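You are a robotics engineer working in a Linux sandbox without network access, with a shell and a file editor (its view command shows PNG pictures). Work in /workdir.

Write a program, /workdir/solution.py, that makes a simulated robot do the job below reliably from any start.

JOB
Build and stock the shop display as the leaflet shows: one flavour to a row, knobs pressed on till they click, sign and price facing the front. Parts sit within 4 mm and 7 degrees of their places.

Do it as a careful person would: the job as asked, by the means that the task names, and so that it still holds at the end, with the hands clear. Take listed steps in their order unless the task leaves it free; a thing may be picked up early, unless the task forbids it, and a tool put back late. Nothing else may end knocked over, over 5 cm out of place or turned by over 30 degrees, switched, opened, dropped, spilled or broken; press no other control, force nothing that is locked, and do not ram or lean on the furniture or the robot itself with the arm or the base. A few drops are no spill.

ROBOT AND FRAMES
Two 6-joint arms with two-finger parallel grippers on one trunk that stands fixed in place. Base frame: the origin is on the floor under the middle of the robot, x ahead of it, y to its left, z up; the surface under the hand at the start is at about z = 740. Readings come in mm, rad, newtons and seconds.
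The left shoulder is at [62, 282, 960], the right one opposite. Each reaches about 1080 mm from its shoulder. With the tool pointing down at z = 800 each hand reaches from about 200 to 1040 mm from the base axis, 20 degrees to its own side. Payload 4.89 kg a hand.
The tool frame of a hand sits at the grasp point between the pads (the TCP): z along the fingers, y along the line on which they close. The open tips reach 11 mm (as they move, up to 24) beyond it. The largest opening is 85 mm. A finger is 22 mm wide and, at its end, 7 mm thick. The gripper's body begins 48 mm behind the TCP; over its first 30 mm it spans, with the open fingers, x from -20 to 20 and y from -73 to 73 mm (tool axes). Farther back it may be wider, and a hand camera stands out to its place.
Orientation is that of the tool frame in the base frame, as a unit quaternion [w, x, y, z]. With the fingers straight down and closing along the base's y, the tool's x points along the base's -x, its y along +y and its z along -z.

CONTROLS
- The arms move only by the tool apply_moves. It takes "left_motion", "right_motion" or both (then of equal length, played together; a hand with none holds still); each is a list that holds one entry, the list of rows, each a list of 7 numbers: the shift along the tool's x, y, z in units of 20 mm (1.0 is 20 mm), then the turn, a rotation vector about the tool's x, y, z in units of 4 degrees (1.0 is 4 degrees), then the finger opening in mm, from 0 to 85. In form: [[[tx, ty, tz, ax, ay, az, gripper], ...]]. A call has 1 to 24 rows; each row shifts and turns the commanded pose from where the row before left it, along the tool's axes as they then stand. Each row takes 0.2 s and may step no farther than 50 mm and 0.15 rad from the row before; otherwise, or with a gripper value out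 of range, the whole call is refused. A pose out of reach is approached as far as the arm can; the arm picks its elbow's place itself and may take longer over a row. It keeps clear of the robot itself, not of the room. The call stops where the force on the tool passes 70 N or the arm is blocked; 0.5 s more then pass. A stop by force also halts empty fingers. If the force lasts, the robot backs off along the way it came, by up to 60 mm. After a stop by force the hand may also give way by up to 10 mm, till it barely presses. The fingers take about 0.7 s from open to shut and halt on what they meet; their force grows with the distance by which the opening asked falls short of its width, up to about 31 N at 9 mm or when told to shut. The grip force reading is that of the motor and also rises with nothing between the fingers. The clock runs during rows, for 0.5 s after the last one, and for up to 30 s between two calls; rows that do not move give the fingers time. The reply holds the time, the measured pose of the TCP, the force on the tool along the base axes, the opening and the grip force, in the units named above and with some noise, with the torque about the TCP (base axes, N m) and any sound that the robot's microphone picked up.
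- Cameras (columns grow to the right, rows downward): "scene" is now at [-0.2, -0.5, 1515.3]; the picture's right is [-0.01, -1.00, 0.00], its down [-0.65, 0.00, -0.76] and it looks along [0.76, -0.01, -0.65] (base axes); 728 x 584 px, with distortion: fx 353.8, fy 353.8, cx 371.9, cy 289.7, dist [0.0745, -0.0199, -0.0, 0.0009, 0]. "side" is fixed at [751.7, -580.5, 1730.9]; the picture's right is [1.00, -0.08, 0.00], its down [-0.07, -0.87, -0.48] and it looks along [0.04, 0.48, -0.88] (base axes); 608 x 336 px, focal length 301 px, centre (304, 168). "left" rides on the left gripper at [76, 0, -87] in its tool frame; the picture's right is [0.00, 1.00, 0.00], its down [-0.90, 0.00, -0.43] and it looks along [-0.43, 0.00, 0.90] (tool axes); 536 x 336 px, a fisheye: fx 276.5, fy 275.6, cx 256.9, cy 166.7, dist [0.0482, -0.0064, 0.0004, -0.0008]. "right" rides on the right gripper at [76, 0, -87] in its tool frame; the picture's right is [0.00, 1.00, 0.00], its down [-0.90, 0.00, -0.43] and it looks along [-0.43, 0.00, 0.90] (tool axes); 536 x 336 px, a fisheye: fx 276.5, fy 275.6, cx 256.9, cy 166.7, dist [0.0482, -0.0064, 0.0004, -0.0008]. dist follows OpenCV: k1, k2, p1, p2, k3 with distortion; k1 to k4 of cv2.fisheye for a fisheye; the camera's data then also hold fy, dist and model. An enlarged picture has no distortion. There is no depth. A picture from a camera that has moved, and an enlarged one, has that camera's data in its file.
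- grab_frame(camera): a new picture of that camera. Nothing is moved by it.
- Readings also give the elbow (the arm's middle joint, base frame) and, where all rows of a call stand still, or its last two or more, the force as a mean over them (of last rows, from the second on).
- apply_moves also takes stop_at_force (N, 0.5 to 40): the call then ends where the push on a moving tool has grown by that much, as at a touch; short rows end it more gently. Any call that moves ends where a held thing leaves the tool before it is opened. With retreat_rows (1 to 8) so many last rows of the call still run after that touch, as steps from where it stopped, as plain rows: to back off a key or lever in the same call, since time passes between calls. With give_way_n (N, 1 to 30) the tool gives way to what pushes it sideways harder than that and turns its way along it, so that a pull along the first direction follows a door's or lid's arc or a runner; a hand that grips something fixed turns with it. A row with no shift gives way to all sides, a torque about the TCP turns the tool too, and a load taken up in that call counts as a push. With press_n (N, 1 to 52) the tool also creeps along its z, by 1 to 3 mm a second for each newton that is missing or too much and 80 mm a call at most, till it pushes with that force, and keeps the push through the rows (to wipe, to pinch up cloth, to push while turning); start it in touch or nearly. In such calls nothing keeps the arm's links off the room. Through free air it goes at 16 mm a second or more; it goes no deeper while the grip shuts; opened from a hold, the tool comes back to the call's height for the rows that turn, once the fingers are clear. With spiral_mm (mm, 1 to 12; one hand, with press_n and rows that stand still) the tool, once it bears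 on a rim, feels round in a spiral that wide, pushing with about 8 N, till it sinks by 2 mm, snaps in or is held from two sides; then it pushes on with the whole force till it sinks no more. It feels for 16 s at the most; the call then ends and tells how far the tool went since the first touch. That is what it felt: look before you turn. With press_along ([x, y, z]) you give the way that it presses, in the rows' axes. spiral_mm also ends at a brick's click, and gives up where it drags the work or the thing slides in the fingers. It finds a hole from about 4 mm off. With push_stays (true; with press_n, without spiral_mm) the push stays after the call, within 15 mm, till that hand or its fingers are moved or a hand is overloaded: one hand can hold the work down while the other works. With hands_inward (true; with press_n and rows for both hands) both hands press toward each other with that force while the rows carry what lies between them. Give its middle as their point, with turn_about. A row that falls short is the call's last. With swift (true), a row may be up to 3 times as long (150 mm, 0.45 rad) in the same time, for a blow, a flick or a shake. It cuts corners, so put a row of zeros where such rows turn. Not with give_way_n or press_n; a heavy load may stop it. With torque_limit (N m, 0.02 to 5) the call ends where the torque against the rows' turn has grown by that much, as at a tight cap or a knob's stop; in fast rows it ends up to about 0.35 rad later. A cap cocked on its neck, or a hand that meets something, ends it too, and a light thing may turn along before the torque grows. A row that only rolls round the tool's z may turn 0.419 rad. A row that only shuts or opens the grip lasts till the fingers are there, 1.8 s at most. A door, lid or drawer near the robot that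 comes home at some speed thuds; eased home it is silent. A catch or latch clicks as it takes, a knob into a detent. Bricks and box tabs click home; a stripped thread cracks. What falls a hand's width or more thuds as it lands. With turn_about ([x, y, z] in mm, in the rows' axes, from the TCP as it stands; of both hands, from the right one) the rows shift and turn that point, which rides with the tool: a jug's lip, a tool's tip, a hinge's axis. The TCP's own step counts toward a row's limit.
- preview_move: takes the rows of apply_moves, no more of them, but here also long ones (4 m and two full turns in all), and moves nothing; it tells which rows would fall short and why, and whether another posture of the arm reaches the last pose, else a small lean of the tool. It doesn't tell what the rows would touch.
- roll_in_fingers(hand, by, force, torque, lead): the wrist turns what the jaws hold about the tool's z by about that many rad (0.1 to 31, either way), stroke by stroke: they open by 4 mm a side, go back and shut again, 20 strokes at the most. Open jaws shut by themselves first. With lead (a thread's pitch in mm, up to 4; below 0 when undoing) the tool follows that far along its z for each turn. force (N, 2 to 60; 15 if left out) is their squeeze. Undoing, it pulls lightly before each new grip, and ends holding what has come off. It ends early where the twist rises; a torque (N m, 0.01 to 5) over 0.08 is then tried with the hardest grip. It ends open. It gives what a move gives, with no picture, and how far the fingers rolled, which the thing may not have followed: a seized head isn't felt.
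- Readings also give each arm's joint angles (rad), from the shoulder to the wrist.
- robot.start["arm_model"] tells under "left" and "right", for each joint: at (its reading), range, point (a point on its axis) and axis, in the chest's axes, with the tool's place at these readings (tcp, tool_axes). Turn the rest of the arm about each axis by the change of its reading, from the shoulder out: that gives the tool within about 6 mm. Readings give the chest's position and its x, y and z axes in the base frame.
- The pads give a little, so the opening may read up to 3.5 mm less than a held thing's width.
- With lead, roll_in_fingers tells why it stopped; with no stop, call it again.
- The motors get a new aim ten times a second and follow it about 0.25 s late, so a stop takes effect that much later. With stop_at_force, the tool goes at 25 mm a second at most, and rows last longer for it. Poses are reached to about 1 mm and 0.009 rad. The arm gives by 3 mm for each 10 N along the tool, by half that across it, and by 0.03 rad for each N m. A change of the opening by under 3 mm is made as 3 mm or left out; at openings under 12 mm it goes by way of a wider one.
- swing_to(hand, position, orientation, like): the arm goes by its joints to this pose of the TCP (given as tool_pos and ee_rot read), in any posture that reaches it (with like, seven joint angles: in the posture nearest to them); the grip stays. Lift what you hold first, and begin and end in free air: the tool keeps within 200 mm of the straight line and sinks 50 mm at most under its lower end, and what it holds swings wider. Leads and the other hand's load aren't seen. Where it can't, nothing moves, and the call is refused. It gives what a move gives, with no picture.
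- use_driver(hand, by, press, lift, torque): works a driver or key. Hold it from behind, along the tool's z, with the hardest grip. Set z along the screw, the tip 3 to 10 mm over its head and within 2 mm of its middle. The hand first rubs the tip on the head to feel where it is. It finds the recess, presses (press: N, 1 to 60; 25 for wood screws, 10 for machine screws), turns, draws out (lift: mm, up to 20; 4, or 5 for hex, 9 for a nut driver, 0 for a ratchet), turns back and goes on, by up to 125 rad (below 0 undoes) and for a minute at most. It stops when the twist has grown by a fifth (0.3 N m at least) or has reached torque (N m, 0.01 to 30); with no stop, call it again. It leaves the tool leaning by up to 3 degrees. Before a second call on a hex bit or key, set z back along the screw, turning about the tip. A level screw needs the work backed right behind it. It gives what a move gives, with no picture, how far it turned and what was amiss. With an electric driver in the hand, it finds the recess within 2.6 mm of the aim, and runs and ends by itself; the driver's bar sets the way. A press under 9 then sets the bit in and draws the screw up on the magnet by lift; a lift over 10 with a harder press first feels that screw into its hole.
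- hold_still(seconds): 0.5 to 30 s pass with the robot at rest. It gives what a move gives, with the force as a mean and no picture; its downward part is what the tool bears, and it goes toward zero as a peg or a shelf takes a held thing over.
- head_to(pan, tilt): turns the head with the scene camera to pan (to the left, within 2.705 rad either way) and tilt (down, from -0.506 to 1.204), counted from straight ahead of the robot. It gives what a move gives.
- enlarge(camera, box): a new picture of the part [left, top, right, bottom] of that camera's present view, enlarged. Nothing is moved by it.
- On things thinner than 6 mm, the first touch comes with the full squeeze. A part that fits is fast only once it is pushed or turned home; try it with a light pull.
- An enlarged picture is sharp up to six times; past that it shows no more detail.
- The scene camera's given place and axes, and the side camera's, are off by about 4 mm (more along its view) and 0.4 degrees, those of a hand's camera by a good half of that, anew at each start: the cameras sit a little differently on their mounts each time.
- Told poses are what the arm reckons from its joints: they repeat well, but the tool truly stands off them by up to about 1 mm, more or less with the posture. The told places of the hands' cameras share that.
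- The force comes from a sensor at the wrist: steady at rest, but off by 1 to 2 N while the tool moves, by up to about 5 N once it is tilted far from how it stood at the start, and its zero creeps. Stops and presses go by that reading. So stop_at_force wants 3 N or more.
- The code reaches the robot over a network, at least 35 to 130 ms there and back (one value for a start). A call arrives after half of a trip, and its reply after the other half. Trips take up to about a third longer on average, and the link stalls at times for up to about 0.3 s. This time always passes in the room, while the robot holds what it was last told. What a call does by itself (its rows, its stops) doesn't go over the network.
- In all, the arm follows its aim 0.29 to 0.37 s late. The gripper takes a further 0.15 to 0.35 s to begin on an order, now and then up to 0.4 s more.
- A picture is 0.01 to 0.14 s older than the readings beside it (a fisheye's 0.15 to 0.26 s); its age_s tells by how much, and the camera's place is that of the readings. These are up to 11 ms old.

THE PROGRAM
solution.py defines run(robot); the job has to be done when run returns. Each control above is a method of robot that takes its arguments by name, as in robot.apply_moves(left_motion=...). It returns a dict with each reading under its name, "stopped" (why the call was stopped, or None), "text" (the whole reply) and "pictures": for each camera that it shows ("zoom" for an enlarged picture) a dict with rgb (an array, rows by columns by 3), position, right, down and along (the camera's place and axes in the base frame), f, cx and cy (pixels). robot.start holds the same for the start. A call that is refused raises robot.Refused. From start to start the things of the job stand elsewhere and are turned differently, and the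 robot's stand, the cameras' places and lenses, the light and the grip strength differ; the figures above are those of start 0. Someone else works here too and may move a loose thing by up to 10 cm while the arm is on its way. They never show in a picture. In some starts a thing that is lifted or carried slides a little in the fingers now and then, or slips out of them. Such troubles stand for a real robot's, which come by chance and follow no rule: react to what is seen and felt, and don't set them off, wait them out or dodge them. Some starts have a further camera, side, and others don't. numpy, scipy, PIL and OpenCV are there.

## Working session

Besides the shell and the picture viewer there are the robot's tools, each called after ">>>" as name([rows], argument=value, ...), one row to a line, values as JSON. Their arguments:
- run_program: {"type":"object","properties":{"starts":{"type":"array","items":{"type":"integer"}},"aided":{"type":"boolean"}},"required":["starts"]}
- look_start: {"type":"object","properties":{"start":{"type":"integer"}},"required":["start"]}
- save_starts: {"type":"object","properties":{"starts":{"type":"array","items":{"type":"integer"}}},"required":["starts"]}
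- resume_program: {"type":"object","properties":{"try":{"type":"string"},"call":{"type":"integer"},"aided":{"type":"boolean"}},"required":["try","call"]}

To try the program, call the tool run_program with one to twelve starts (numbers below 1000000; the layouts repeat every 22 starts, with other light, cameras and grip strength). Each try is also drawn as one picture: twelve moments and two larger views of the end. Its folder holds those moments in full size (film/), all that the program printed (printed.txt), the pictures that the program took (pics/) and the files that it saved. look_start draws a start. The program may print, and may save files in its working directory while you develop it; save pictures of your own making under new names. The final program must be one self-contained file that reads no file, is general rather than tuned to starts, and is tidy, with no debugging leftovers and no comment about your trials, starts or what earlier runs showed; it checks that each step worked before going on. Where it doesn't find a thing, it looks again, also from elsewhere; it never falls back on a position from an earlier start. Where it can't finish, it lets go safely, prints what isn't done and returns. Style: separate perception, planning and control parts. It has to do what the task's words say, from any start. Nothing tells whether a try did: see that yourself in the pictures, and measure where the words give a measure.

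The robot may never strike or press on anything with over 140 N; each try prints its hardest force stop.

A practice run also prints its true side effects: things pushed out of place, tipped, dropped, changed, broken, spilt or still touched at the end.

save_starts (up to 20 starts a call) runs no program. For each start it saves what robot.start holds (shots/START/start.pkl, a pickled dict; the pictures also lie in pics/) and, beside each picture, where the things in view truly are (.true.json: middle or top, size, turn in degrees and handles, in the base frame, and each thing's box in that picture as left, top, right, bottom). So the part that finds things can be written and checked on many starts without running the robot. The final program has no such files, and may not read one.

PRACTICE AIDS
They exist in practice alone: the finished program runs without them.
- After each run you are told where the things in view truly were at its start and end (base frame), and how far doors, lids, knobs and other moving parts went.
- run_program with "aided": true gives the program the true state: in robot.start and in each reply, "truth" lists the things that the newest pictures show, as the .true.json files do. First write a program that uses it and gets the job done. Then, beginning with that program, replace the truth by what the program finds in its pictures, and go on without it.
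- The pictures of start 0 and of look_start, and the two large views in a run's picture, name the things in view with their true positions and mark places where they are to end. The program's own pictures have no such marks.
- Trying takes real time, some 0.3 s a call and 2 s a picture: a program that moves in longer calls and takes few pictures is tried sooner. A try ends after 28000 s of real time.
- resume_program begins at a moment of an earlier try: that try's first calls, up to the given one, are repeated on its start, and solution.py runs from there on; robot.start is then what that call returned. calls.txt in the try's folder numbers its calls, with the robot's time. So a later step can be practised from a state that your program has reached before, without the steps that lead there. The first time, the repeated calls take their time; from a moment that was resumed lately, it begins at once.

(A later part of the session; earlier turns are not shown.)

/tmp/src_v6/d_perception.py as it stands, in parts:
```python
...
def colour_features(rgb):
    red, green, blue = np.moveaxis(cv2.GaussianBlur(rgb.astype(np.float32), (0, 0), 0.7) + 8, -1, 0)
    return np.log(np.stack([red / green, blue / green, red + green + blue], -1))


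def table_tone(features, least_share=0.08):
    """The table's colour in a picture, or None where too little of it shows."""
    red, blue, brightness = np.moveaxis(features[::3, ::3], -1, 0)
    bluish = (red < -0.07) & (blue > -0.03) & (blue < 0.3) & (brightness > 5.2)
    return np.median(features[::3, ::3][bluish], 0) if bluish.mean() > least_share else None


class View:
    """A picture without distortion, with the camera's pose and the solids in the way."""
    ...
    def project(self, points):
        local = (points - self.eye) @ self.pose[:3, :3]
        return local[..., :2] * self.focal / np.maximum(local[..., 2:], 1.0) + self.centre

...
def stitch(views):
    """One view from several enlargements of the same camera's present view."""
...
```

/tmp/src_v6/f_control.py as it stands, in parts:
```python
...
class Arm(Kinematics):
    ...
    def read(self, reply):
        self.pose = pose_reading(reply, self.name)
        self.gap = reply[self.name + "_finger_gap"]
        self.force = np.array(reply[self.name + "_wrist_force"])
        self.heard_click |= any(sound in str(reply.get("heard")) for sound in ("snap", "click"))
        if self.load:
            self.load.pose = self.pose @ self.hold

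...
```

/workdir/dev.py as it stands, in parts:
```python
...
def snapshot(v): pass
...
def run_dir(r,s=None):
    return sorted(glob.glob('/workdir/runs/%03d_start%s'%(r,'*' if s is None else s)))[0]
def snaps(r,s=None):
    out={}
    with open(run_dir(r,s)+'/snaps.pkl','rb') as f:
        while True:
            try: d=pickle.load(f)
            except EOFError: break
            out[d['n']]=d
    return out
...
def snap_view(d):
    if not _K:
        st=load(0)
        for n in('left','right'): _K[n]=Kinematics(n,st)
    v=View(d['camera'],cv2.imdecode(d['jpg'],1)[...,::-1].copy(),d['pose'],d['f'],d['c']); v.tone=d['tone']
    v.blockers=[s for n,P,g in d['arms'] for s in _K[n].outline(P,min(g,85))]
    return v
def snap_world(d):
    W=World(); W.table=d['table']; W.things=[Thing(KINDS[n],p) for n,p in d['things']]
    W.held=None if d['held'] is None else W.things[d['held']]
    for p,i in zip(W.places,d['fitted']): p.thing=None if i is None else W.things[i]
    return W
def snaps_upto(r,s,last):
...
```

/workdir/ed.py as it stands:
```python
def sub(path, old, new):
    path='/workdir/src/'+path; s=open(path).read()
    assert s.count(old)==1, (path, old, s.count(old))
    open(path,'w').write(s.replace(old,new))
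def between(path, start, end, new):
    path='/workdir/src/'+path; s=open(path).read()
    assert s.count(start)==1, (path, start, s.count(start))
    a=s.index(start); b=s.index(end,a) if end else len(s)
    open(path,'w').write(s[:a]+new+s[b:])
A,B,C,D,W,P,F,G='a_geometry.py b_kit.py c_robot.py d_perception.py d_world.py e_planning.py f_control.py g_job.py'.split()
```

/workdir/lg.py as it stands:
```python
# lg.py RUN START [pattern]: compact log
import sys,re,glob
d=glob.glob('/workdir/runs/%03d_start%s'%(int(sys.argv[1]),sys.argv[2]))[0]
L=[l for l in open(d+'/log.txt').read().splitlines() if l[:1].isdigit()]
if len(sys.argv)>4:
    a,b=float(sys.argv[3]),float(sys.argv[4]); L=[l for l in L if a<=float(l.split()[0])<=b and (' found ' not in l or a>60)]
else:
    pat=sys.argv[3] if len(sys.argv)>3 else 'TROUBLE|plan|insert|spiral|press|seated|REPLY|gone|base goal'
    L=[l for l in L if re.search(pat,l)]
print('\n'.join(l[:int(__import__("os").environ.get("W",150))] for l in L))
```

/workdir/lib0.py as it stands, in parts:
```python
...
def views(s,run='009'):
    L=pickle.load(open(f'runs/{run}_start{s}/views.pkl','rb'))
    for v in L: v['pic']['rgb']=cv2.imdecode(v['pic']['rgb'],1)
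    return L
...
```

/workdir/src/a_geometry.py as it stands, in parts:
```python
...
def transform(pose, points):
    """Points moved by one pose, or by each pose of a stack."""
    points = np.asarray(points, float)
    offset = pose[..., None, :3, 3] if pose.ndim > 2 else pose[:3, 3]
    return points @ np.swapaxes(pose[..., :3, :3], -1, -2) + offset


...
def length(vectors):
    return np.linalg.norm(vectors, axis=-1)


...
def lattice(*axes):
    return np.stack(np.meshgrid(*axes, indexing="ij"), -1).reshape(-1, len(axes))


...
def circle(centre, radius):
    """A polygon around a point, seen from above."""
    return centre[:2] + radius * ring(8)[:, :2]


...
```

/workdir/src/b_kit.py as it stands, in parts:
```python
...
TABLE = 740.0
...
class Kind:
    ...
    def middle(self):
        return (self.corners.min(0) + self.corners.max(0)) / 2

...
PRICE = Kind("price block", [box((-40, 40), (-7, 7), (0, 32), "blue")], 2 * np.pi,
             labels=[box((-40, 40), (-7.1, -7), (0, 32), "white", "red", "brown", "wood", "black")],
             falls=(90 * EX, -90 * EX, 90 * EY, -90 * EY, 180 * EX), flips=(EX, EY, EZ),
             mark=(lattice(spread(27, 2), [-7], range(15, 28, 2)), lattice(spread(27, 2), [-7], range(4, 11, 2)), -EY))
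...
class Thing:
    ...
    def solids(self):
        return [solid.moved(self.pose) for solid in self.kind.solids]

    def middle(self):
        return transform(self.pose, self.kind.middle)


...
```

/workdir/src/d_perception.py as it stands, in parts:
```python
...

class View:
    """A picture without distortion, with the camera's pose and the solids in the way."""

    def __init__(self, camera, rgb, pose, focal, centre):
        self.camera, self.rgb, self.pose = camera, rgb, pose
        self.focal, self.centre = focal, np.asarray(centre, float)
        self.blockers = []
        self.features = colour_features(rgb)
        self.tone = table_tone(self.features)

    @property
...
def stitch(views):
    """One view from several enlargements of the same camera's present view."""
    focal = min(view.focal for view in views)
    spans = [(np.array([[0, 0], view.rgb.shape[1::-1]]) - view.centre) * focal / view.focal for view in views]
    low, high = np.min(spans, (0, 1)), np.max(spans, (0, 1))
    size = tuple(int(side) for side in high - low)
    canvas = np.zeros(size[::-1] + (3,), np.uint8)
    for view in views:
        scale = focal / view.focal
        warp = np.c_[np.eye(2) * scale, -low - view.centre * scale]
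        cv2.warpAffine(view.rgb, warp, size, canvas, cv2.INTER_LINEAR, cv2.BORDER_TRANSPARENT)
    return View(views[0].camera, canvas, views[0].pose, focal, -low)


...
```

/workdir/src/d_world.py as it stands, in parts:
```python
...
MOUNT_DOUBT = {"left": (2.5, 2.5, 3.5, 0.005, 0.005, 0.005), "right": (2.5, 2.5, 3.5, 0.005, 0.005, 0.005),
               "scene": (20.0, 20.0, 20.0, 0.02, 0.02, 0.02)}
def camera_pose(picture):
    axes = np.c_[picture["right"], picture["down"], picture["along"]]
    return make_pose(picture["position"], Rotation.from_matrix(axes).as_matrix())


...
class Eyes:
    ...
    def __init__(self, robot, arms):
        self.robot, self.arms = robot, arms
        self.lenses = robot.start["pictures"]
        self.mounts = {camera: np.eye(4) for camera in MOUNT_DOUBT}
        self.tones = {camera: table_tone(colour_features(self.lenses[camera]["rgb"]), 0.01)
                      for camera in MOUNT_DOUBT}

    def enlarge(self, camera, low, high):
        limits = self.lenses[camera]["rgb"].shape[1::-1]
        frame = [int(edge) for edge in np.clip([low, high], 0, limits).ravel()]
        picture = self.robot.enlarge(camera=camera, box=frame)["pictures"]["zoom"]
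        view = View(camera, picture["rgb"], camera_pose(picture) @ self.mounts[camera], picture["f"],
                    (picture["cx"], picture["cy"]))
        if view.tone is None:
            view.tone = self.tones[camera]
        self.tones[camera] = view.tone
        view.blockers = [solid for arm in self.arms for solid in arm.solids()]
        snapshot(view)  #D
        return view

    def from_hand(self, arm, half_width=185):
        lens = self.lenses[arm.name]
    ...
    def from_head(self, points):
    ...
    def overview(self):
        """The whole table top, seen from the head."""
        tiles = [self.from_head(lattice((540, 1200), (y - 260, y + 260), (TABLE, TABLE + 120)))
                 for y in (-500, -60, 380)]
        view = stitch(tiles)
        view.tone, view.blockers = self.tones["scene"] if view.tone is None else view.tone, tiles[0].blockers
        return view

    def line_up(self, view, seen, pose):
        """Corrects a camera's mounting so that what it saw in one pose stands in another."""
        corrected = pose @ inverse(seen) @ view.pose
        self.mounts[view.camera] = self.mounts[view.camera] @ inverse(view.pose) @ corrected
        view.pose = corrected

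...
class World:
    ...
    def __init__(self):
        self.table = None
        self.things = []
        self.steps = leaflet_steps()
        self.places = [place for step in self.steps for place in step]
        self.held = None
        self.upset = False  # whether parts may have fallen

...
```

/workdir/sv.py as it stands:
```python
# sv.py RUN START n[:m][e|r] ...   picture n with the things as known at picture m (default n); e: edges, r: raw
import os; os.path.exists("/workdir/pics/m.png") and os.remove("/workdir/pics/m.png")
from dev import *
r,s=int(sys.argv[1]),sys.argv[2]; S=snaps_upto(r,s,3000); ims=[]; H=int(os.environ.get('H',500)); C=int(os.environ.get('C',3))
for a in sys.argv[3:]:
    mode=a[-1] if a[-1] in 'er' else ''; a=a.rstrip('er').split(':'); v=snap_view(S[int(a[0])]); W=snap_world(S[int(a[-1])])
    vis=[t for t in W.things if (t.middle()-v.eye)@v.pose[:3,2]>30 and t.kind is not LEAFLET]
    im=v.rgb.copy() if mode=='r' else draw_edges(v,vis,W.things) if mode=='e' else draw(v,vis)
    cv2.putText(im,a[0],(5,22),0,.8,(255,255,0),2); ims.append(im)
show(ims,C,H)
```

View /workdir/pics/m.png

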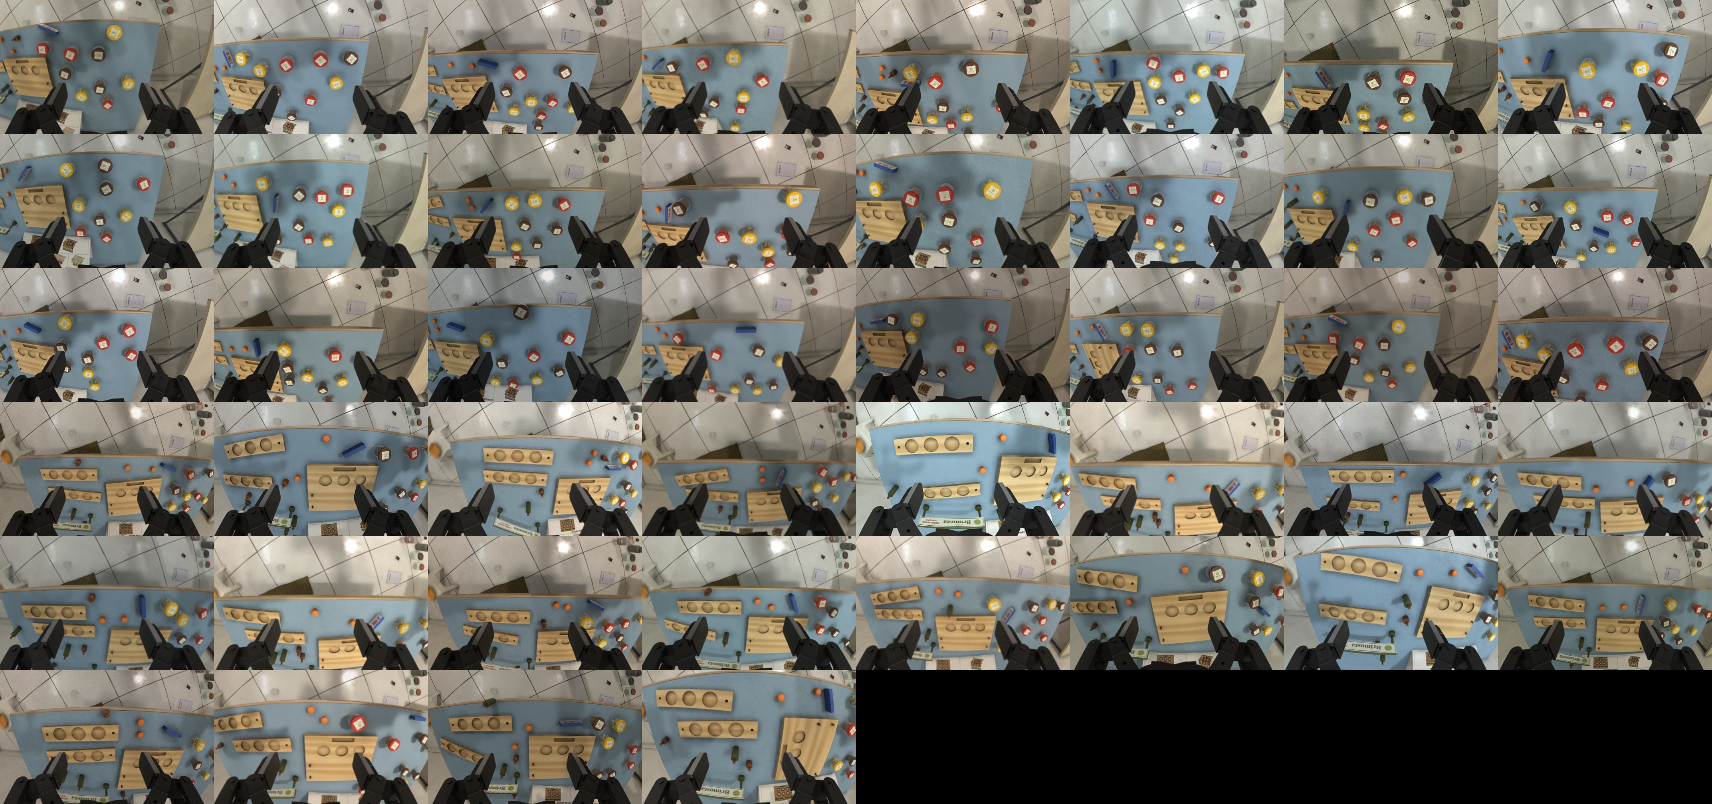

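```bash
cd /workdir && grep -n "tone" src/*.py | cut -c1-150; cat > exp/tones2.py <<'E'
from dev import *
def tone_near(features,tone,least=0.08):
    pixels=features[::3,::3].reshape(-1,3)
    alike=(length((pixels-tone)[:,:2])<0.05)&(pixels[:,2]>tone[2]-0.6)
    return np.median(pixels[alike],0) if alike.mean()>least else tone, alike.mean()
def first_tone(features):
    pixels=features[::3,::3].reshape(-1,3)
    pixels=pixels[pixels[:,2]>np.median(pixels[:,2])-0.4]
    bluest=pixels[np.argsort(pixels[:,0]-pixels[:,1])[:len(pixels)//12]]
    return np.median(bluest,0)
rows=[]
for f in sorted(glob.glob('runs/0*/pics/000_*.png')+glob.glob('shots/*/pics/000_*.png')):
    if 'side' in f: continue
    F=colour_features(cv2.imread(f)[...,::-1]); t0=first_tone(F); t,sh=tone_near(F,t0,0); old=table_tone(F,0.01)
    rows.append((f,t0,t,sh,old))
np.set_printoptions(precision=2,suppress=True,linewidth=150)
print(len(rows),'share',np.percentile([r[3] for r in rows],[0,5,50]))
print(np.percentile([r[2] for r in rows],[0,1,5,50,95,99,100],axis=0).T)
for r in sorted(rows,key=lambda r:-(1 if r[4] is None else length((r[2]-r[4])[:2])))[:8]: print(*r)
print(np.percentile([r[2]-r[1] for r in rows],[0,50,100],axis=0).T)
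M=np.array([r[2] for r in rows])
for i in np.argsort(-length((M-np.median(M,0))/(.03,.03,.15)))[:14]: print(rows[i][0],M[i])
E
python3 exp/tones2.py
```

```text
src/d_perception.py:21:def table_tone(features, least_share=0.08):
src/d_perception.py:36:        self.tone = table_tone(self.features)
src/d_perception.py:45:        relative = (self.features - self.tone) / COLOUR_SPREAD
src/d_world.py:45:        self.tones = {camera: table_tone(colour_features(self.lenses[camera]["rgb"]), 0.01)
src/d_world.py:54:        if view.tone is None:
src/d_world.py:55:            view.tone = self.tones[camera]
src/d_world.py:56:        self.tones[camera] = view.tone
src/d_world.py:79:        view.tone, view.blockers = self.tones["scene"] if view.tone is None else view.tone, tiles[0].blockers
src/z_debug.py:39:        _pickle.dump(dict(n=_D["n"], camera=view.camera, jpg=cv2.imencode(".jpg", view.rgb[..., ::-1], [1, 95])[1], pose=view.pose, 
411 share [0.01 0.04 0.23]
[[-0.4  -0.36 -0.34 -0.17 -0.1  -0.08  0.03]
 [-0.1  -0.    0.02  0.07  0.14  0.18  0.19]
 [ 5.62  5.62  5.78  6.01  6.27  6.36  6.44]]
runs/025_start241/pics/000_left.png [ 0.02 -0.1   5.89] [ 0.03 -0.1   5.84] 0.29738627294493214 None
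shots/516/pics/000_scene.png [-0.39  0.17  6.04] [-0.4   0.18  6.07] 0.044866518940593014 [-0.09  0.03  6.05]
shots/21/pics/000_scene.png [-0.36  0.18  6.07] [-0.39  0.19  6.12] 0.032964018149203335 [-0.08  0.03  6.16]
shots/505/pics/000_left.png [-0.28  0.11  5.9 ] [-0.27  0.1   5.89] 0.21298882681564246 [-0.11 -0.    5.97]
shots/502/pics/000_scene.png [-0.35  0.18  6.13] [-0.35  0.18  6.13] 0.0578875171467764 [-0.2   0.12  6.08]
runs/022_start211/pics/000_scene.png [-0.33  0.14  5.8 ] [-0.34  0.15  5.8 ] 0.049424923498997575 [-0.19  0.08  5.8 ]
runs/022_start210/pics/000_scene.png [-0.3   0.12  6.06] [-0.32  0.13  6.08] 0.03612957687031761 [-0.17  0.07  6.04]
shots/17/pics/000_scene.png [-0.31  0.16  5.99] [-0.33  0.16  6.03] 0.04573177165769758 [-0.18  0.11  5.89]
[[-0.03  0.01  0.03]
 [-0.02 -0.01  0.02]
 [-0.1   0.    0.18]]
runs/025_start241/pics/000_left.png [ 0.03 -0.1   5.84]
shots/516/pics/000_scene.png [-0.4   0.18  6.07]
shots/21/pics/000_scene.png [-0.39  0.19  6.12]
shots/512/pics/000_scene.png [-0.38  0.19  6.05]
runs/025_start242/pics/000_scene.png [-0.39  0.17  5.89]
runs/023_start220/pics/000_scene.png [-0.36  0.17  5.78]
shots/502/pics/000_scene.png [-0.35  0.18  6.13]
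shots/18/pics/000_scene.png [-0.35  0.16  6.17]
shots/20/pics/000_scene.png [-0.35  0.16  5.98]
runs/023_start215/pics/000_scene.png [-0.33  0.17  5.81]
runs/022_start211/pics/000_scene.png [-0.34  0.15  5.8 ]
runs/025_start240/pics/000_scene.png [-0.33  0.18  6.04]
runs/025_start237/pics/000_scene.png [-0.35  0.13  5.98]
shots/12/pics/000_scene.png [-0.32  0.18  6.06]
```

```bash
cd /workdir && python3 - <<'E'
from dev import *
import PIL.Image as I
np.set_printoptions(precision=2,suppress=True,linewidth=150)
def first_tone(features):
    pixels=features[::3,::3].reshape(-1,3)
    pixels=pixels[pixels[:,2]>np.median(pixels[:,2])-0.4]
    bluest=pixels[np.argsort(pixels[:,0]-pixels[:,1])[:len(pixels)//12]]
    return np.median(bluest,0)
for r,s in((25,242),(25,241),(23,220),(22,208),(25,240),(22,211),(25,238)):
    d=run_dir(r,s); S=snaps_upto(r,s,30)
    for cam in('scene','left','right'):
        raw=cv2.imread(d+'/pics/000_%s.png'%cam)[...,::-1]
        k=[k for k in S if S[k]['camera']==cam][1]; v=snap_view(S[k])
        print(s,cam,'raw',first_tone(colour_features(raw)),'zoom',first_tone(v.features),'used',S[k]['tone'])
d=run_dir(25,242); S=snaps_upto(25,242,30)
I.fromarray(np.hstack([cv2.imread(d+'/pics/000_scene.png')[:580,:,::-1],cv2.resize(snap_view(S[sorted(S)[1]]).rgb,(728,580))])).save('pics/m.png')
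E
```

```text
242 scene raw [-0.38  0.17  5.92] zoom [-0.24  0.11  5.87] used [-0.22  0.1   5.86]
242 left raw [-0.17  0.07  6.11] zoom [-0.16  0.07  6.04] used [-0.15  0.06  6.01]
242 right raw [-0.13  0.06  5.88] zoom [-0.13  0.06  5.83] used [-0.12  0.05  5.84]
241 scene raw [-0.32  0.1   5.9 ] zoom [-0.16  0.04  5.93] used [-0.15  0.03  5.92]
241 left raw [ 0.02 -0.1   5.89] zoom [ 0.02 -0.1   5.89] used None
241 right raw [-0.16  0.03  5.85] zoom [-0.16  0.04  5.88] used [-0.15  0.02  5.9 ]
220 scene raw [-0.36  0.17  5.78] zoom [-0.22  0.11  5.9 ] used [-0.21  0.1   5.84]
220 left raw [-0.2   0.12  5.89] zoom [-0.19  0.11  5.82] used [-0.18  0.1   5.79]
220 right raw [-0.25  0.16  6.05] zoom [-0.25  0.16  6.  ] used [-0.24  0.15  5.96]
208 scene raw [-0.23  0.05  6.09] zoom [-0.09  0.    5.94] used [-0.08 -0.    5.97]
208 left raw [-0.16  0.02  6.02] zoom [-0.16  0.03  5.98] used [-0.15  0.02  5.98]
208 right raw [-0.08 -0.    5.9 ] zoom [-0.07 -0.01  5.98] used [-0.07 -0.01  5.9 ]
240 scene raw [-0.33  0.18  6.04] zoom [-0.18  0.12  5.89] used [-0.17  0.11  5.91]
240 left raw [-0.15  0.1   5.94] zoom [-0.15  0.1   5.86] used [-0.14  0.09  5.84]
240 right raw [-0.2   0.12  6.14] zoom [-0.2   0.12  6.14] used [-0.18  0.11  6.16]
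211 scene raw [-0.33  0.14  5.8 ] zoom [-0.19  0.09  5.91] used [-0.18  0.08  5.89]
211 left raw [-0.19  0.07  6.08] zoom [-0.2   0.07  6.04] used [-0.18  0.06  6.01]
211 right raw [-0.18  0.07  6.07] zoom [-0.18  0.07  6.08] used [-0.16  0.05  6.12]
238 scene raw [-0.25  0.1   6.08] zoom [-0.14  0.05  6.02] used [-0.12  0.04  6.09]
238 left raw [-0.1   0.04  6.03] zoom [-0.11  0.05  6.06] used [-0.1   0.04  6.06]
238 right raw [-0.12  0.05  6.02] zoom [-0.12  0.05  6.02] used [-0.11  0.03  6.07]
```

View /workdir/pics/m.png

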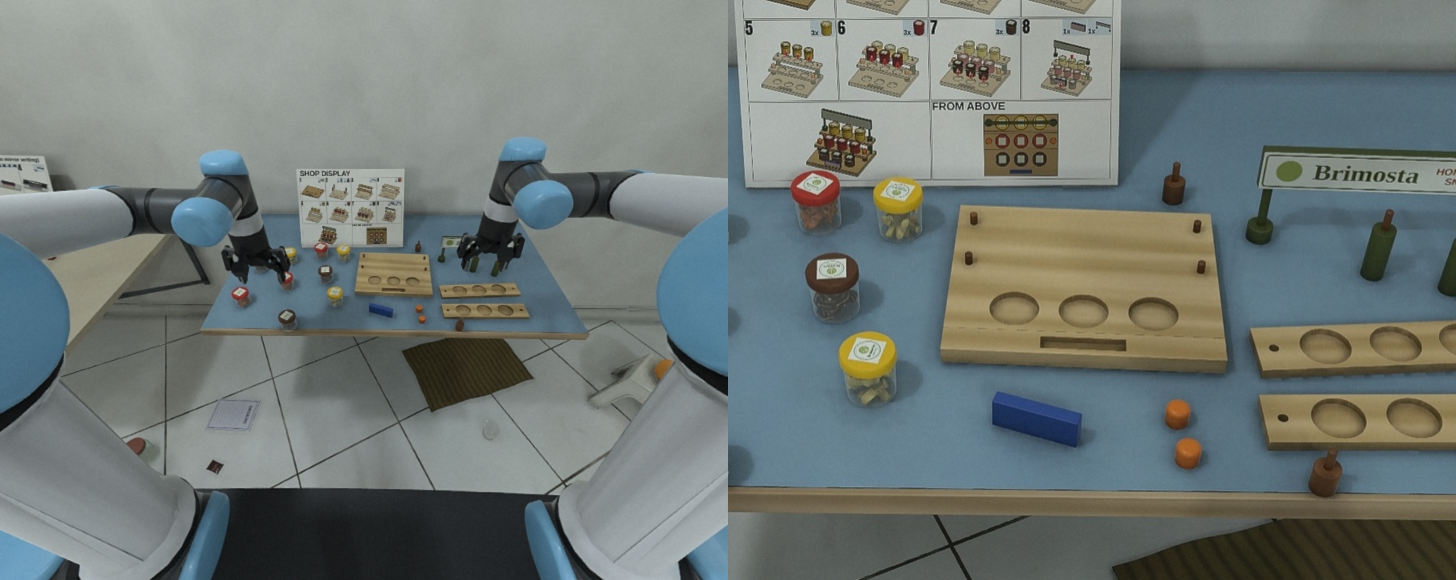

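```bash
cd /workdir && python3 - <<'E'
from ed import *
between(D,'def table_tone(','class View:','''def table_tone(features, known=None):
    """The table's colour in a picture: near a known tone or, for a start, that of the bluest large patch."""
    pixels = features[::3, ::3].reshape(-1, 3)
    if known is None:
        lit = pixels[pixels[:, 2] > np.median(pixels[:, 2]) - 0.4]
        known = np.median(lit[np.argsort(lit[:, 0] - lit[:, 1])[:len(lit) // 6]], 0)
    alike = (length((pixels - known)[:, :2]) < 0.06) & (pixels[:, 2] > known[2] - 0.7)
    return np.median(pixels[alike], 0) if alike.mean() > 0.08 else known


''')
sub(D,'''    def __init__(self, camera, rgb, pose, focal, centre):
        self.camera, self.rgb, self.pose = camera, rgb, pose
        self.focal, self.centre = focal, np.asarray(centre, float)
        self.blockers = []
        self.features = colour_features(rgb)
        self.tone = table_tone(self.features)
''','''    def __init__(self, camera, rgb, pose, focal, centre, blockers=(), tone=None):
        self.camera, self.rgb, self.pose = camera, rgb, pose
        self.focal, self.centre = focal, np.asarray(centre, float)
        self.blockers = blockers
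        self.features = colour_features(rgb)
        self.tone = table_tone(self.features, tone)
''')
sub(D,'''    return View(views[0].camera, canvas, views[0].pose, focal, -low)''','''    first = views[0]
    return View(first.camera, canvas, first.pose, focal, -low, first.blockers, first.tone)''')
sub(W,'''        self.tones = {camera: table_tone(colour_features(self.lenses[camera]["rgb"]), 0.01)
                      for camera in MOUNT_DOUBT}
''','''        self.tones = dict.fromkeys(MOUNT_DOUBT)
''')
between(W,'''        view = View(camera, picture["rgb"]''','''        snapshot(view)''','''        blockers = [solid for arm in self.arms for solid in arm.solids()]
        view = View(camera, picture["rgb"], camera_pose(picture) @ self.mounts[camera], picture["f"],
                    (picture["cx"], picture["cy"]), blockers, self.tones[camera])
        self.tones[camera] = view.tone
''')
between(W,'''        tiles = [self.from_head(''','''    def line_up''','''        return stitch([self.from_head(lattice((540, 1200), (y - 260, y + 260), (TABLE, TABLE + 120)))
                       for y in (-60, -500, 380)])

''')
s=open('dev.py').read()
s=s.replace("v.tone=d['tone']\n","v.tone=d['tone'] if d['tone'] is not None else v.tone\n")
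open('dev.py','w').write(s)
E
cat > exp/tones3.py <<'E'
from dev import *
np.set_printoptions(precision=2,suppress=True,linewidth=150); E=[]
for d in sorted(glob.glob('runs/02[2345]_*')):
    r,s=int(d[5:8]),int(d.split('start')[1]); S=snaps_upto(r,s,120); ks=sorted(S); ks[0],ks[1]=ks[1],ks[0]; T={}
    for k in ks:
        x=S[k]; F=colour_features(cv2.imdecode(x['jpg'],1)[...,::-1]); T[x['camera']]=t=table_tone(F,T.get(x['camera']))
        if x['tone'] is not None: E.append((np.abs(t-x['tone'])@(1,1,.2),s,k,x['camera'],t,x['tone']))
E.sort(key=lambda e:-e[0]); print(len(E),np.percentile([e[0] for e in E],[50,90,99]))
for e in E[:10]: print(*e)
E
python3 exp/tones3.py; grep -E "side|price" runs/025_start244/log.txt | head -40 | cut -c1-120
```

```text
1627 [0.   0.01 0.03]
0.2679726094007492 220 30 right [-0.24  0.16  5.83] [-0.1   0.06  5.98]
0.10629835277795792 220 27 right [-0.24  0.15  6.  ] [-0.19  0.11  6.09]
0.08714262172579766 208 61 right [-0.06 -0.03  6.08] [-0.07 -0.01  5.8 ]
0.08360953330993652 208 69 right [-0.06 -0.03  6.06] [-0.07 -0.01  5.8 ]
0.07895015552639961 208 65 right [-0.06 -0.03  6.04] [-0.07 -0.01  5.8 ]
0.05580229945480823 208 45 right [-0.04 -0.03  5.99] [-0.07 -0.01  5.96]
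0.053469042479991916 208 42 right [-0.05 -0.02  6.05] [-0.07 -0.01  5.96]
0.04907166492193937 208 20 right [-0.06 -0.02  6.  ] [-0.07 -0.01  5.9 ]
0.04846149887889624 208 18 right [-0.06 -0.02  6.  ] [-0.07 -0.01  5.9 ]
0.047154818288981916 208 16 right [-0.06 -0.02  6.02] [-0.07 -0.01  5.9 ]
7 found price block [681.6 -137.1 740.0] 0.94 1.00
48 found price block [678.1 -133.4 740.0] 0.94 1.00
67   lies price block [677.6 -132.6 756.0] 1.00 0.92 227 0.85 0.00
67   lies price block [677.6 -132.6 756.0] -1.00 0.92 227 0.43 0.00
67   lies price block [677.6 -132.6 756.0] -1.00 0.92 227 0.85 0.00
67   lies price block [677.6 -132.6 756.0] 1.00 0.92 227 0.40 0.00
67   lies price block [677.7 -133.4 756.2] 1.00 0.96 227 0.85 0.00
67   lies price block [677.7 -133.4 756.2] -1.00 0.96 227 0.42 0.00
67   lies price block [677.7 -133.4 756.2] -1.00 0.96 227 0.84 0.00
67   lies price block [677.7 -133.4 756.2] 1.00 0.96 227 0.40 0.00
67   lies price block [677.6 -132.6 756.0] 1.00 0.93 227 0.40 0.00
67   lies price block [677.6 -132.6 756.0] -1.00 0.93 227 0.85 0.00
67   lies price block [677.6 -132.6 756.0] -1.00 0.93 227 0.43 0.00
67   lies price block [677.6 -132.6 756.0] 1.00 0.93 227 0.85 0.00
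67   lies price block [677.8 -133.4 755.7] 1.00 0.92 241 0.41 0.00
67   lies price block [677.8 -133.4 755.7] -1.00 0.92 241 0.85 0.00
67   lies price block [677.8 -133.4 755.7] -1.00 0.92 241 0.43 0.00
67   lies price block [677.8 -133.4 755.7] 1.00 0.92 241 0.86 0.00
67   lies price block [677.6 -132.6 756.0] -1.00 0.93 227 0.85 0.00
67   lies price block [677.6 -132.6 756.0] 1.00 0.93 227 0.41 0.00
67   lies price block [677.6 -132.6 756.0] 1.00 0.93 227 0.85 0.00
67   lies price block [677.6 -132.6 756.0] -1.00 0.93 227 0.43 0.00
67   lies price block [681.6 -132.9 755.8] -0.97 0.84 200 0.84 0.00
67   lies price block [681.6 -132.9 755.8] 0.97 0.84 200 0.56 0.00
67   lies price block [681.6 -132.9 755.8] 0.97 0.84 200 0.85 0.00
67   lies price block [681.6 -132.9 755.8] -0.97 0.84 200 0.58 0.00
67   lies price block [677.6 -132.6 756.0] -1.00 0.92 227 0.43 0.00
67   lies price block [677.6 -132.6 756.0] 1.00 0.92 227 0.85 0.00
67   lies price block [677.6 -132.6 756.0] 1.00 0.92 227 0.40 0.00
67   lies price block [677.6 -132.6 756.0] -1.00 0.92 227 0.85 0.00
67   lies price block [677.7 -133.4 756.1] -1.00 0.96 227 0.42 0.00
67   lies price block [677.7 -133.4 756.1] 1.00 0.96 227 0.86 0.00
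67   lies price block [677.7 -133.4 756.1] 1.00 0.96 227 0.40 0.00
67   lies price block [677.7 -133.4 756.1] -1.00 0.96 227 0.85 0.00
67   lies price block [677.6 -132.6 756.0] 1.00 0.93 227 0.85 0.00
67   lies price block [677.6 -132.6 756.0] -1.00 0.93 227 0.43 0.00
67   lies price block [677.6 -132.6 756.0] -1.00 0.93 227 0.85 0.00
67   lies price block [677.6 -132.6 756.0] 1.00 0.93 227 0.41 0.00
67   lies price block [677.7 -133.4 756.1] 1.00 0.97 227 0.86 0.00
67   lies price block [677.7 -133.4 756.1] -1.00 0.97 227 0.42 0.00
```

```bash
cd /workdir && for s in 244 239; do grep -E "^[0-9]+ side" runs/025_start$s/log.txt | cut -c1-120 | head -8; done; grep -h "side price" runs/02[2345]_*/log.txt | awk '{print $5,$6,$7,$8,"|",$9,$10,$11,$12}' | tr -d '[]' | awk '{print $6}' | sort -n | tr '\n' ' '; python3 - <<'E'
from dev import *
import PIL.Image as I
ims=[]
for s in (244,239,243,238):
    S=snaps(25,s); L=open(run_dir(25,s)+'/log.txt').read().splitlines()
    idx=[i for i,l in enumerate(L) if ' side price' in l][:3]
    for i in idx:
        k=int([l for l in L[:i] if ' pic ' in l and 'scene' in l][-1].split()[2])
        v=snap_view(S[k]); W=snap_world(S[k]); t=[t for t in W.things if t.kind is PRICE][0]
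        p=v.project(t.middle()).astype(int); r=70
        c=np.pad(v.rgb,((r,r),(r,r),(0,0)))[p[1]+r-35:p[1]+r+35,p[0]:p[0]+2*r].copy(); c=cv2.resize(c,None,fx=3,fy=3,interpolation=cv2.INTER_CUBIC)
        for pts,col in zip(PRICE.mark[:2],((0,255,0),(255,0,255))):
            for q in v.project(transform(t.pose,pts))[::9]: cv2.circle(c,tuple(((q-p+(r,35)+.5)*3).astype(int)),1,col,-1)
        cv2.putText(c,str(s),(2,16),0,.6,(255,255,0),2); ims.append(c)
while len(ims)%4: ims.append(ims[0]*0)
I.fromarray(np.vstack([np.hstack(ims[i:i+4]) for i in range(0,len(ims),4)])).save('pics/m.png')
E
```

```text
1105 side price block [6.4 -1.0 6.2 -2.1] [-2.9 -1.0 -1.5 0.3]
1105 side header sign [4.9 2.6] [0.3 0.3]
1265 side price block [6.6 -1.2 6.3 -1.9] [-3.3 -1.0 0.1 0.3]
1265 side header sign [4.8 2.4] [0.3 0.3]
1428 side price block [6.5 -1.2 6.3 -1.8] [-2.5 -1.0 -0.1 0.3]
1428 side header sign [4.8 2.4] [0.3 0.3]
1597 side price block [6.4 -1.0 6.3 -1.7] [-3.4 -1.0 -1.8 0.3]
1597 side header sign [4.9 2.4] [0.3 0.3]
1318 side price block [6.9 -1.3 6.9 -2.4] [-3.7 -1.0 3.0 0.3]
1318 side header sign [4.4 3.4] [0.3 0.3]
1424 side price block [6.8 -1.1 6.9 -2.4] [-3.7 -1.0 3.0 0.3]
1424 side header sign [4.5 3.3] [0.3 0.3]
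1539 side price block [6.8 -1.6 6.8 -2.1] [-3.7 -1.0 3.0 0.3]
1539 side header sign [4.4 3.4] [0.3 0.3]
1649 side price block [6.9 -1.2 6.9 -2.4] [-3.7 -1.0 3.0 0.3]
1649 side header sign [4.4 3.3] [0.3 0.3]
-3.7 -3.7 -3.7 -3.7 -3.7 -3.7 -3.4 -3.3 -2.9 -2.8 -2.5 -1.8         0.0 0.9 1.1 1.2 1.3 1.3 1.9 1.9 2.2 2.5 2.5 2.7 2.7 2.9 3.0 3.1 3.1 3.3 3.3 3.5 3.6 3.7 3.9 3.9 4.1 4.1 
```

View /workdir/pics/m.png

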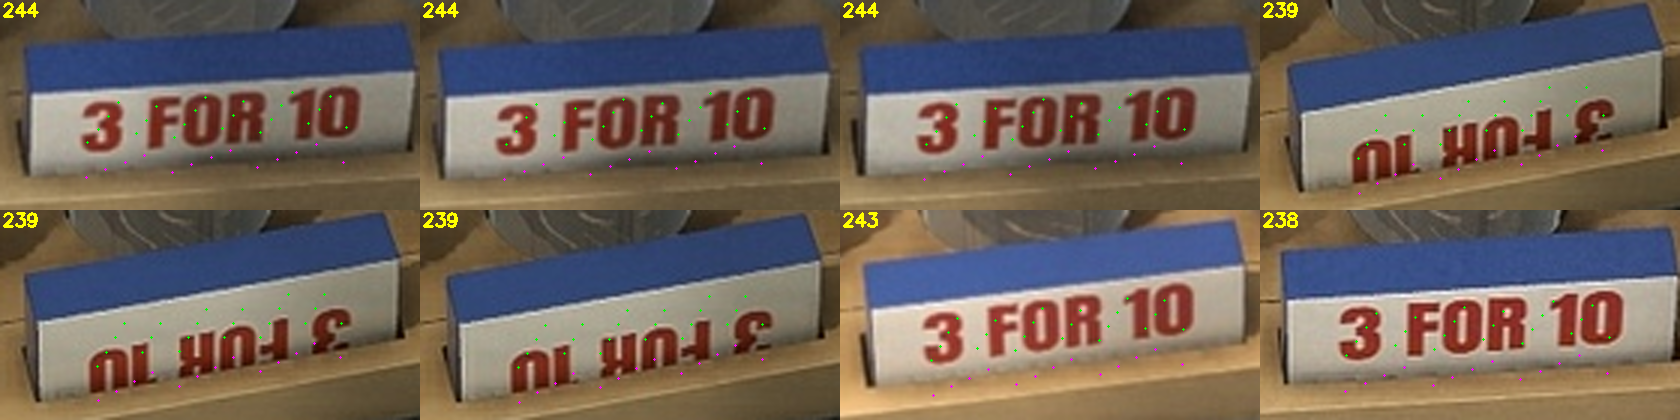

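```bash
cd /workdir && python3 lg.py 025 242 340 548 | grep -v "settle\|  seat\|adrift" | cut -c1-110 | awk '!/ fit /{print; n=0} / fit /{if(n++<3)print}' | head -120
```

```text
342 gripped shelf 57.90 [-0.6 -0.2 -0.3]
352 pic 184 right
352 pic 185 scene
352 display [-0.2 0.4 -0.0] 0.88 1192
352   fit shelf 0.30 498 [0.2 -0.1 0.7 0.0 1.0 -1.1]
352   fit shelf 0.45 503 [0.1 0.6 -1.0 -0.1 4.5 -0.1]
352   fit shelf 0.23 529 [0.9 -0.9 -9.1 -0.0 0.4 0.2]
362 pic 193 right
362 pic 194 scene
362 display [-0.1 0.2 0.0] 0.89 1095
362   fit shelf 0.42 498 [0.3 -0.0 0.2 -0.2 -0.1 -0.0]
362   fit shelf 0.42 497 [-1.3 0.0 0.2 -0.1 -0.1 0.0]
362   fit shelf 0.30 529 [0.1 2.4 -9.0 0.4 0.2 -0.3]
362 TROUBLE the shelf is not seen in the fingers 
377 pic 199 right
377   fit shelf 0.67 161 [0.2 -1.7 -0.2 -0.0 -0.2 -0.1]
377   fit shelf 0.65 162 [-0.4 -1.7 -0.5 -0.0 -0.2 -0.1]
377   fit shelf 0.47 174 [0.2 0.1 -6.2 0.1 3.9 1.2]
384 pic 204 right
392 pic 207 scene
392 pic 208 scene
392 pic 209 scene
392 plan middle shelf True shelf right 1.64 [86.5 -0.0 -0.0]
399 pic 211 right
403 pic 213 right
407 gripped shelf 57.90 [0.0 0.0 0.3]
417 pic 219 right
417 pic 220 scene
417 display [0.1 0.0 0.0] 0.89 1206
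417   fit shelf 0.90 498 [-0.9 0.4 -0.4 -0.3 0.3 0.0]
424 pic 226 right
424 pic 227 scene
424 display [0.0 -0.0 0.0] 0.89 1121
424   fit shelf 0.88 497 [-1.0 0.5 -0.3 -0.3 0.3 0.0]
432 insert middle shelf True 0.35 [-0.2 0.1 1.3]
436 pic 234 right
436 pic 235 scene
436 display [-0.2 0.1 -0.0] 0.91 1226
436   fit shelf 0.96 607 [-0.1 -0.0 0.1 0.0 -0.0 -0.2]
436 seated middle shelf 0.25 0.13 [0.1 0.2 0.1]
436 plan top shelf True shelf right 1.63 [86.4 -0.0 -0.1]
444 pic 238 right
449 pic 241 right
452 gripped shelf 57.90 [0.1 0.2 0.2]
462 pic 247 right
462 pic 248 scene
462 display [0.4 0.2 -0.0] 0.93 1517
462   fit shelf 0.24 507 [0.0 -2.2 -0.2 -0.0 1.0 -1.6]
462   fit shelf 0.26 514 [-1.0 -4.1 -5.9 -0.0 1.0 -1.6]
462   fit shelf 0.16 539 [0.2 -1.3 -12.8 -0.1 1.9 1.1]
462 TROUBLE the shelf is not seen in the fingers 
476 pic 253 right
476   fit shelf 0.46 153 [-1.0 1.9 1.8 0.1 0.7 1.2]
476   fit shelf 0.48 154 [-2.0 1.6 2.6 0.0 1.3 1.3]
476   fit shelf 0.24 177 [0.6 -0.2 -9.7 -0.1 8.1 -0.0]
485 pic 259 right
485 plan top shelf True shelf right 1.68 [86.4 -0.1 -0.1]
487 pic 261 right
492 pic 264 right
496 gripped shelf 57.90 [-0.1 0.0 0.1]
507 pic 270 right
507 pic 271 scene
507 display [-0.0 -0.2 -0.0] 0.93 1514
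507   fit shelf 0.55 506 [0.3 0.7 0.3 -0.3 0.2 0.1]
507   fit shelf 0.54 506 [0.2 0.7 0.3 -0.4 0.2 0.1]
507   fit shelf 0.31 539 [0.7 -3.0 -13.7 -0.0 0.1 0.2]
516 pic 278 right
516 pic 279 scene
516 display [-0.3 -0.3 -0.0] 0.93 1427
516   fit shelf 0.52 502 [0.6 0.5 -0.1 -0.0 0.2 0.2]
516   fit shelf 0.52 500 [-0.5 0.5 -0.2 -0.1 0.2 0.2]
516   fit shelf 0.32 542 [0.7 -3.1 -14.2 -0.1 0.2 0.3]
527 insert top shelf False -5.23 [0.0 0.1 1.7]
531 pic 288 right
531 pic 289 scene
531 display [0.5 0.4 -0.0] 0.90 1467
531   fit shelf 0.21 598 [0.2 -0.3 0.5 -0.1 0.1 0.0]
531   fit shelf 0.23 611 [-1.1 -1.4 -2.8 -2.5 2.8 -0.5]
531   fit shelf 0.23 603 [-1.3 -0.8 3.0 -5.3 1.4 0.1]
541 pic 293 right
546 pic 295 right
546   fit shelf 0.31 527 [1.0 -0.6 0.1 -0.0 -0.0 -0.2]
546   fit shelf 0.32 533 [1.3 -0.8 0.7 -3.0 -0.7 -0.2]
546   fit shelf 0.30 540 [1.9 -1.0 3.3 -3.8 3.6 -0.1]
546 TROUBLE the top shelf is not seen in its place 
```

```bash
cd /workdir && H=420 C=4 python3 sv.py 025 242 184 185 219 220 270 271 288 289 >/dev/null 2>&1; awk '$2>338 && $2<356 || $2>494 && $2<532' runs/025_start242/moves.txt | cut -c1-170
```

```text
#179 339.1 r [791.1 -356.3 760.8] [-0.2 0.4 0.4] gap 69.6 F [0.3 0.3 0.3] T [-0.05, 0.07, 0.03]   
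#180 341.6 r [791.1 -356.3 760.9] [-0.2 0.4 0.5] gap 57.9 F [0.3 0.4 0.0] T [-0.07, 0.09, 0.04]   
#181 343.7 r [791.5 -356.9 808.9] [0.2 -0.2 0.5] gap 57.9 F [0.1 -0.4 -1.0] T [0.11, 0.03, 0.0]   
#182 349.3 r [779.4 -129.9 905.0] [0.2 -0.0 0.0] gap 57.9 F [0.6 -0.3 -0.8] T [0.01, 0.1, 0.02]   
#183 352.0 r [776.4 -69.9 854.9] [0.4 -0.2 -0.1] gap 57.9 F [0.3 -0.2 0.1] T [-0.03, 0.04, 0.01]   
#186 354.4 r [776.2 -70.6 855.5] [0.2 0.5 0.6] gap 57.9 F [0.8 0.2 -0.5] T [-0.09, 0.15, 0.03]   
#266 495.6 r [767.4 -368.3 761.3] [-0.3 0.1 -0.2] gap 57.9 F [0.1 0.0 0.7] T [0.11, 0.02, 0.01]   
#267 497.7 r [767.8 -368.9 809.0] [0.1 -0.5 -0.5] gap 57.9 F [-0.1 0.6 -1.4] T [-0.04, -0.01, 0.0]   
#268 503.3 r [772.2 -303.9 889.1] [-0.1 -0.5 0.1] gap 57.9 F [-0.4 -0.1 -0.5] T [0.0, -0.02, 0.0]   
#269 507.0 r [842.2 -73.8 888.4] [0.2 -1.2 -0.6] gap 57.9 F [0.1 -0.6 -0.7] T [0.03, 0.02, 0.01]   
#272 509.4 r [843.2 -72.8 888.1] [0.5 -0.9 -0.9] gap 57.9 F [0.2 -0.4 -1.2] T [0.02, 0.04, -0.01]   
#273 511.5 r [843.3 -73.1 867.8] [0.6 -1.2 -0.6] gap 57.9 F [0.1 -0.3 -0.6] T [0.01, 0.02, 0.0] {'stop_at_force': 8.0}  
#274 512.6 r [842.4 -73.0 868.2] [0.1 -1.0 -0.2] gap 57.9 F [0.1 -0.6 -1.0] T [0.07, 0.04, 0.0]   
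#275 513.7 r [843.5 -73.0 868.1] [0.9 -0.9 -0.0] gap 57.9 F [-0.3 -0.3 -0.8] T [0.01, -0.04, 0.01]   
#276 514.8 r [842.4 -73.1 867.6] [0.2 -0.9 -0.3] gap 57.9 F [0.3 -0.4 -0.7] T [0.02, 0.05, 0.0]   
#277 515.9 r [843.5 -73.1 867.9] [0.9 -0.9 -0.2] gap 57.9 F [-0.5 0.5 -1.1] T [-0.1, -0.05, 0.0]   
#280 518.4 r [842.1 -74.2 867.8] [0.6 -1.4 -0.6] gap 57.9 F [-0.5 0.5 -1.4] T [-0.09, -0.05, 0.0]   
#281 519.5 r [841.6 -73.2 868.1] [-0.1 -0.8 -0.6] gap 57.9 F [-0.1 0.0 -0.9] T [-0.03, 0.0, 0.01]   
#282 520.6 r [842.8 -73.2 868.9] [0.6 -0.5 0.1] gap 57.9 F [-0.3 0.4 -1.2] T [-0.08, -0.02, 0.01]   
#283 521.7 r [842.8 -74.4 868.2] [0.9 -1.4 -0.1] gap 57.9 F [-0.1 0.0 -1.0] T [-0.02, -0.02, 0.0]   
#284 522.8 r [842.2 -73.6 867.9] [0.5 -1.1 -0.5] gap 57.9 F [-0.1 0.3 -0.8] T [-0.07, -0.01, 0.02]   
#285 527.3 r [842.5 -73.3 836.0] [0.8 -0.8 0.6] gap 57.9 F [0.0 0.1 1.7] T [0.19, 0.0, 0.01] {'stop_at_force': 6.0}  
#286 529.0 r [842.3 -73.5 835.7] [0.6 -1.0 0.3] gap 64.8 F [-0.2 0.1 -0.1] T [-0.03, -0.01, 0.01]   
#287 531.1 r [841.9 -73.4 883.4] [0.2 -0.9 0.0] gap 64.8 F [-0.1 0.6 -0.4] T [-0.07, -0.01, -0.01]   
```

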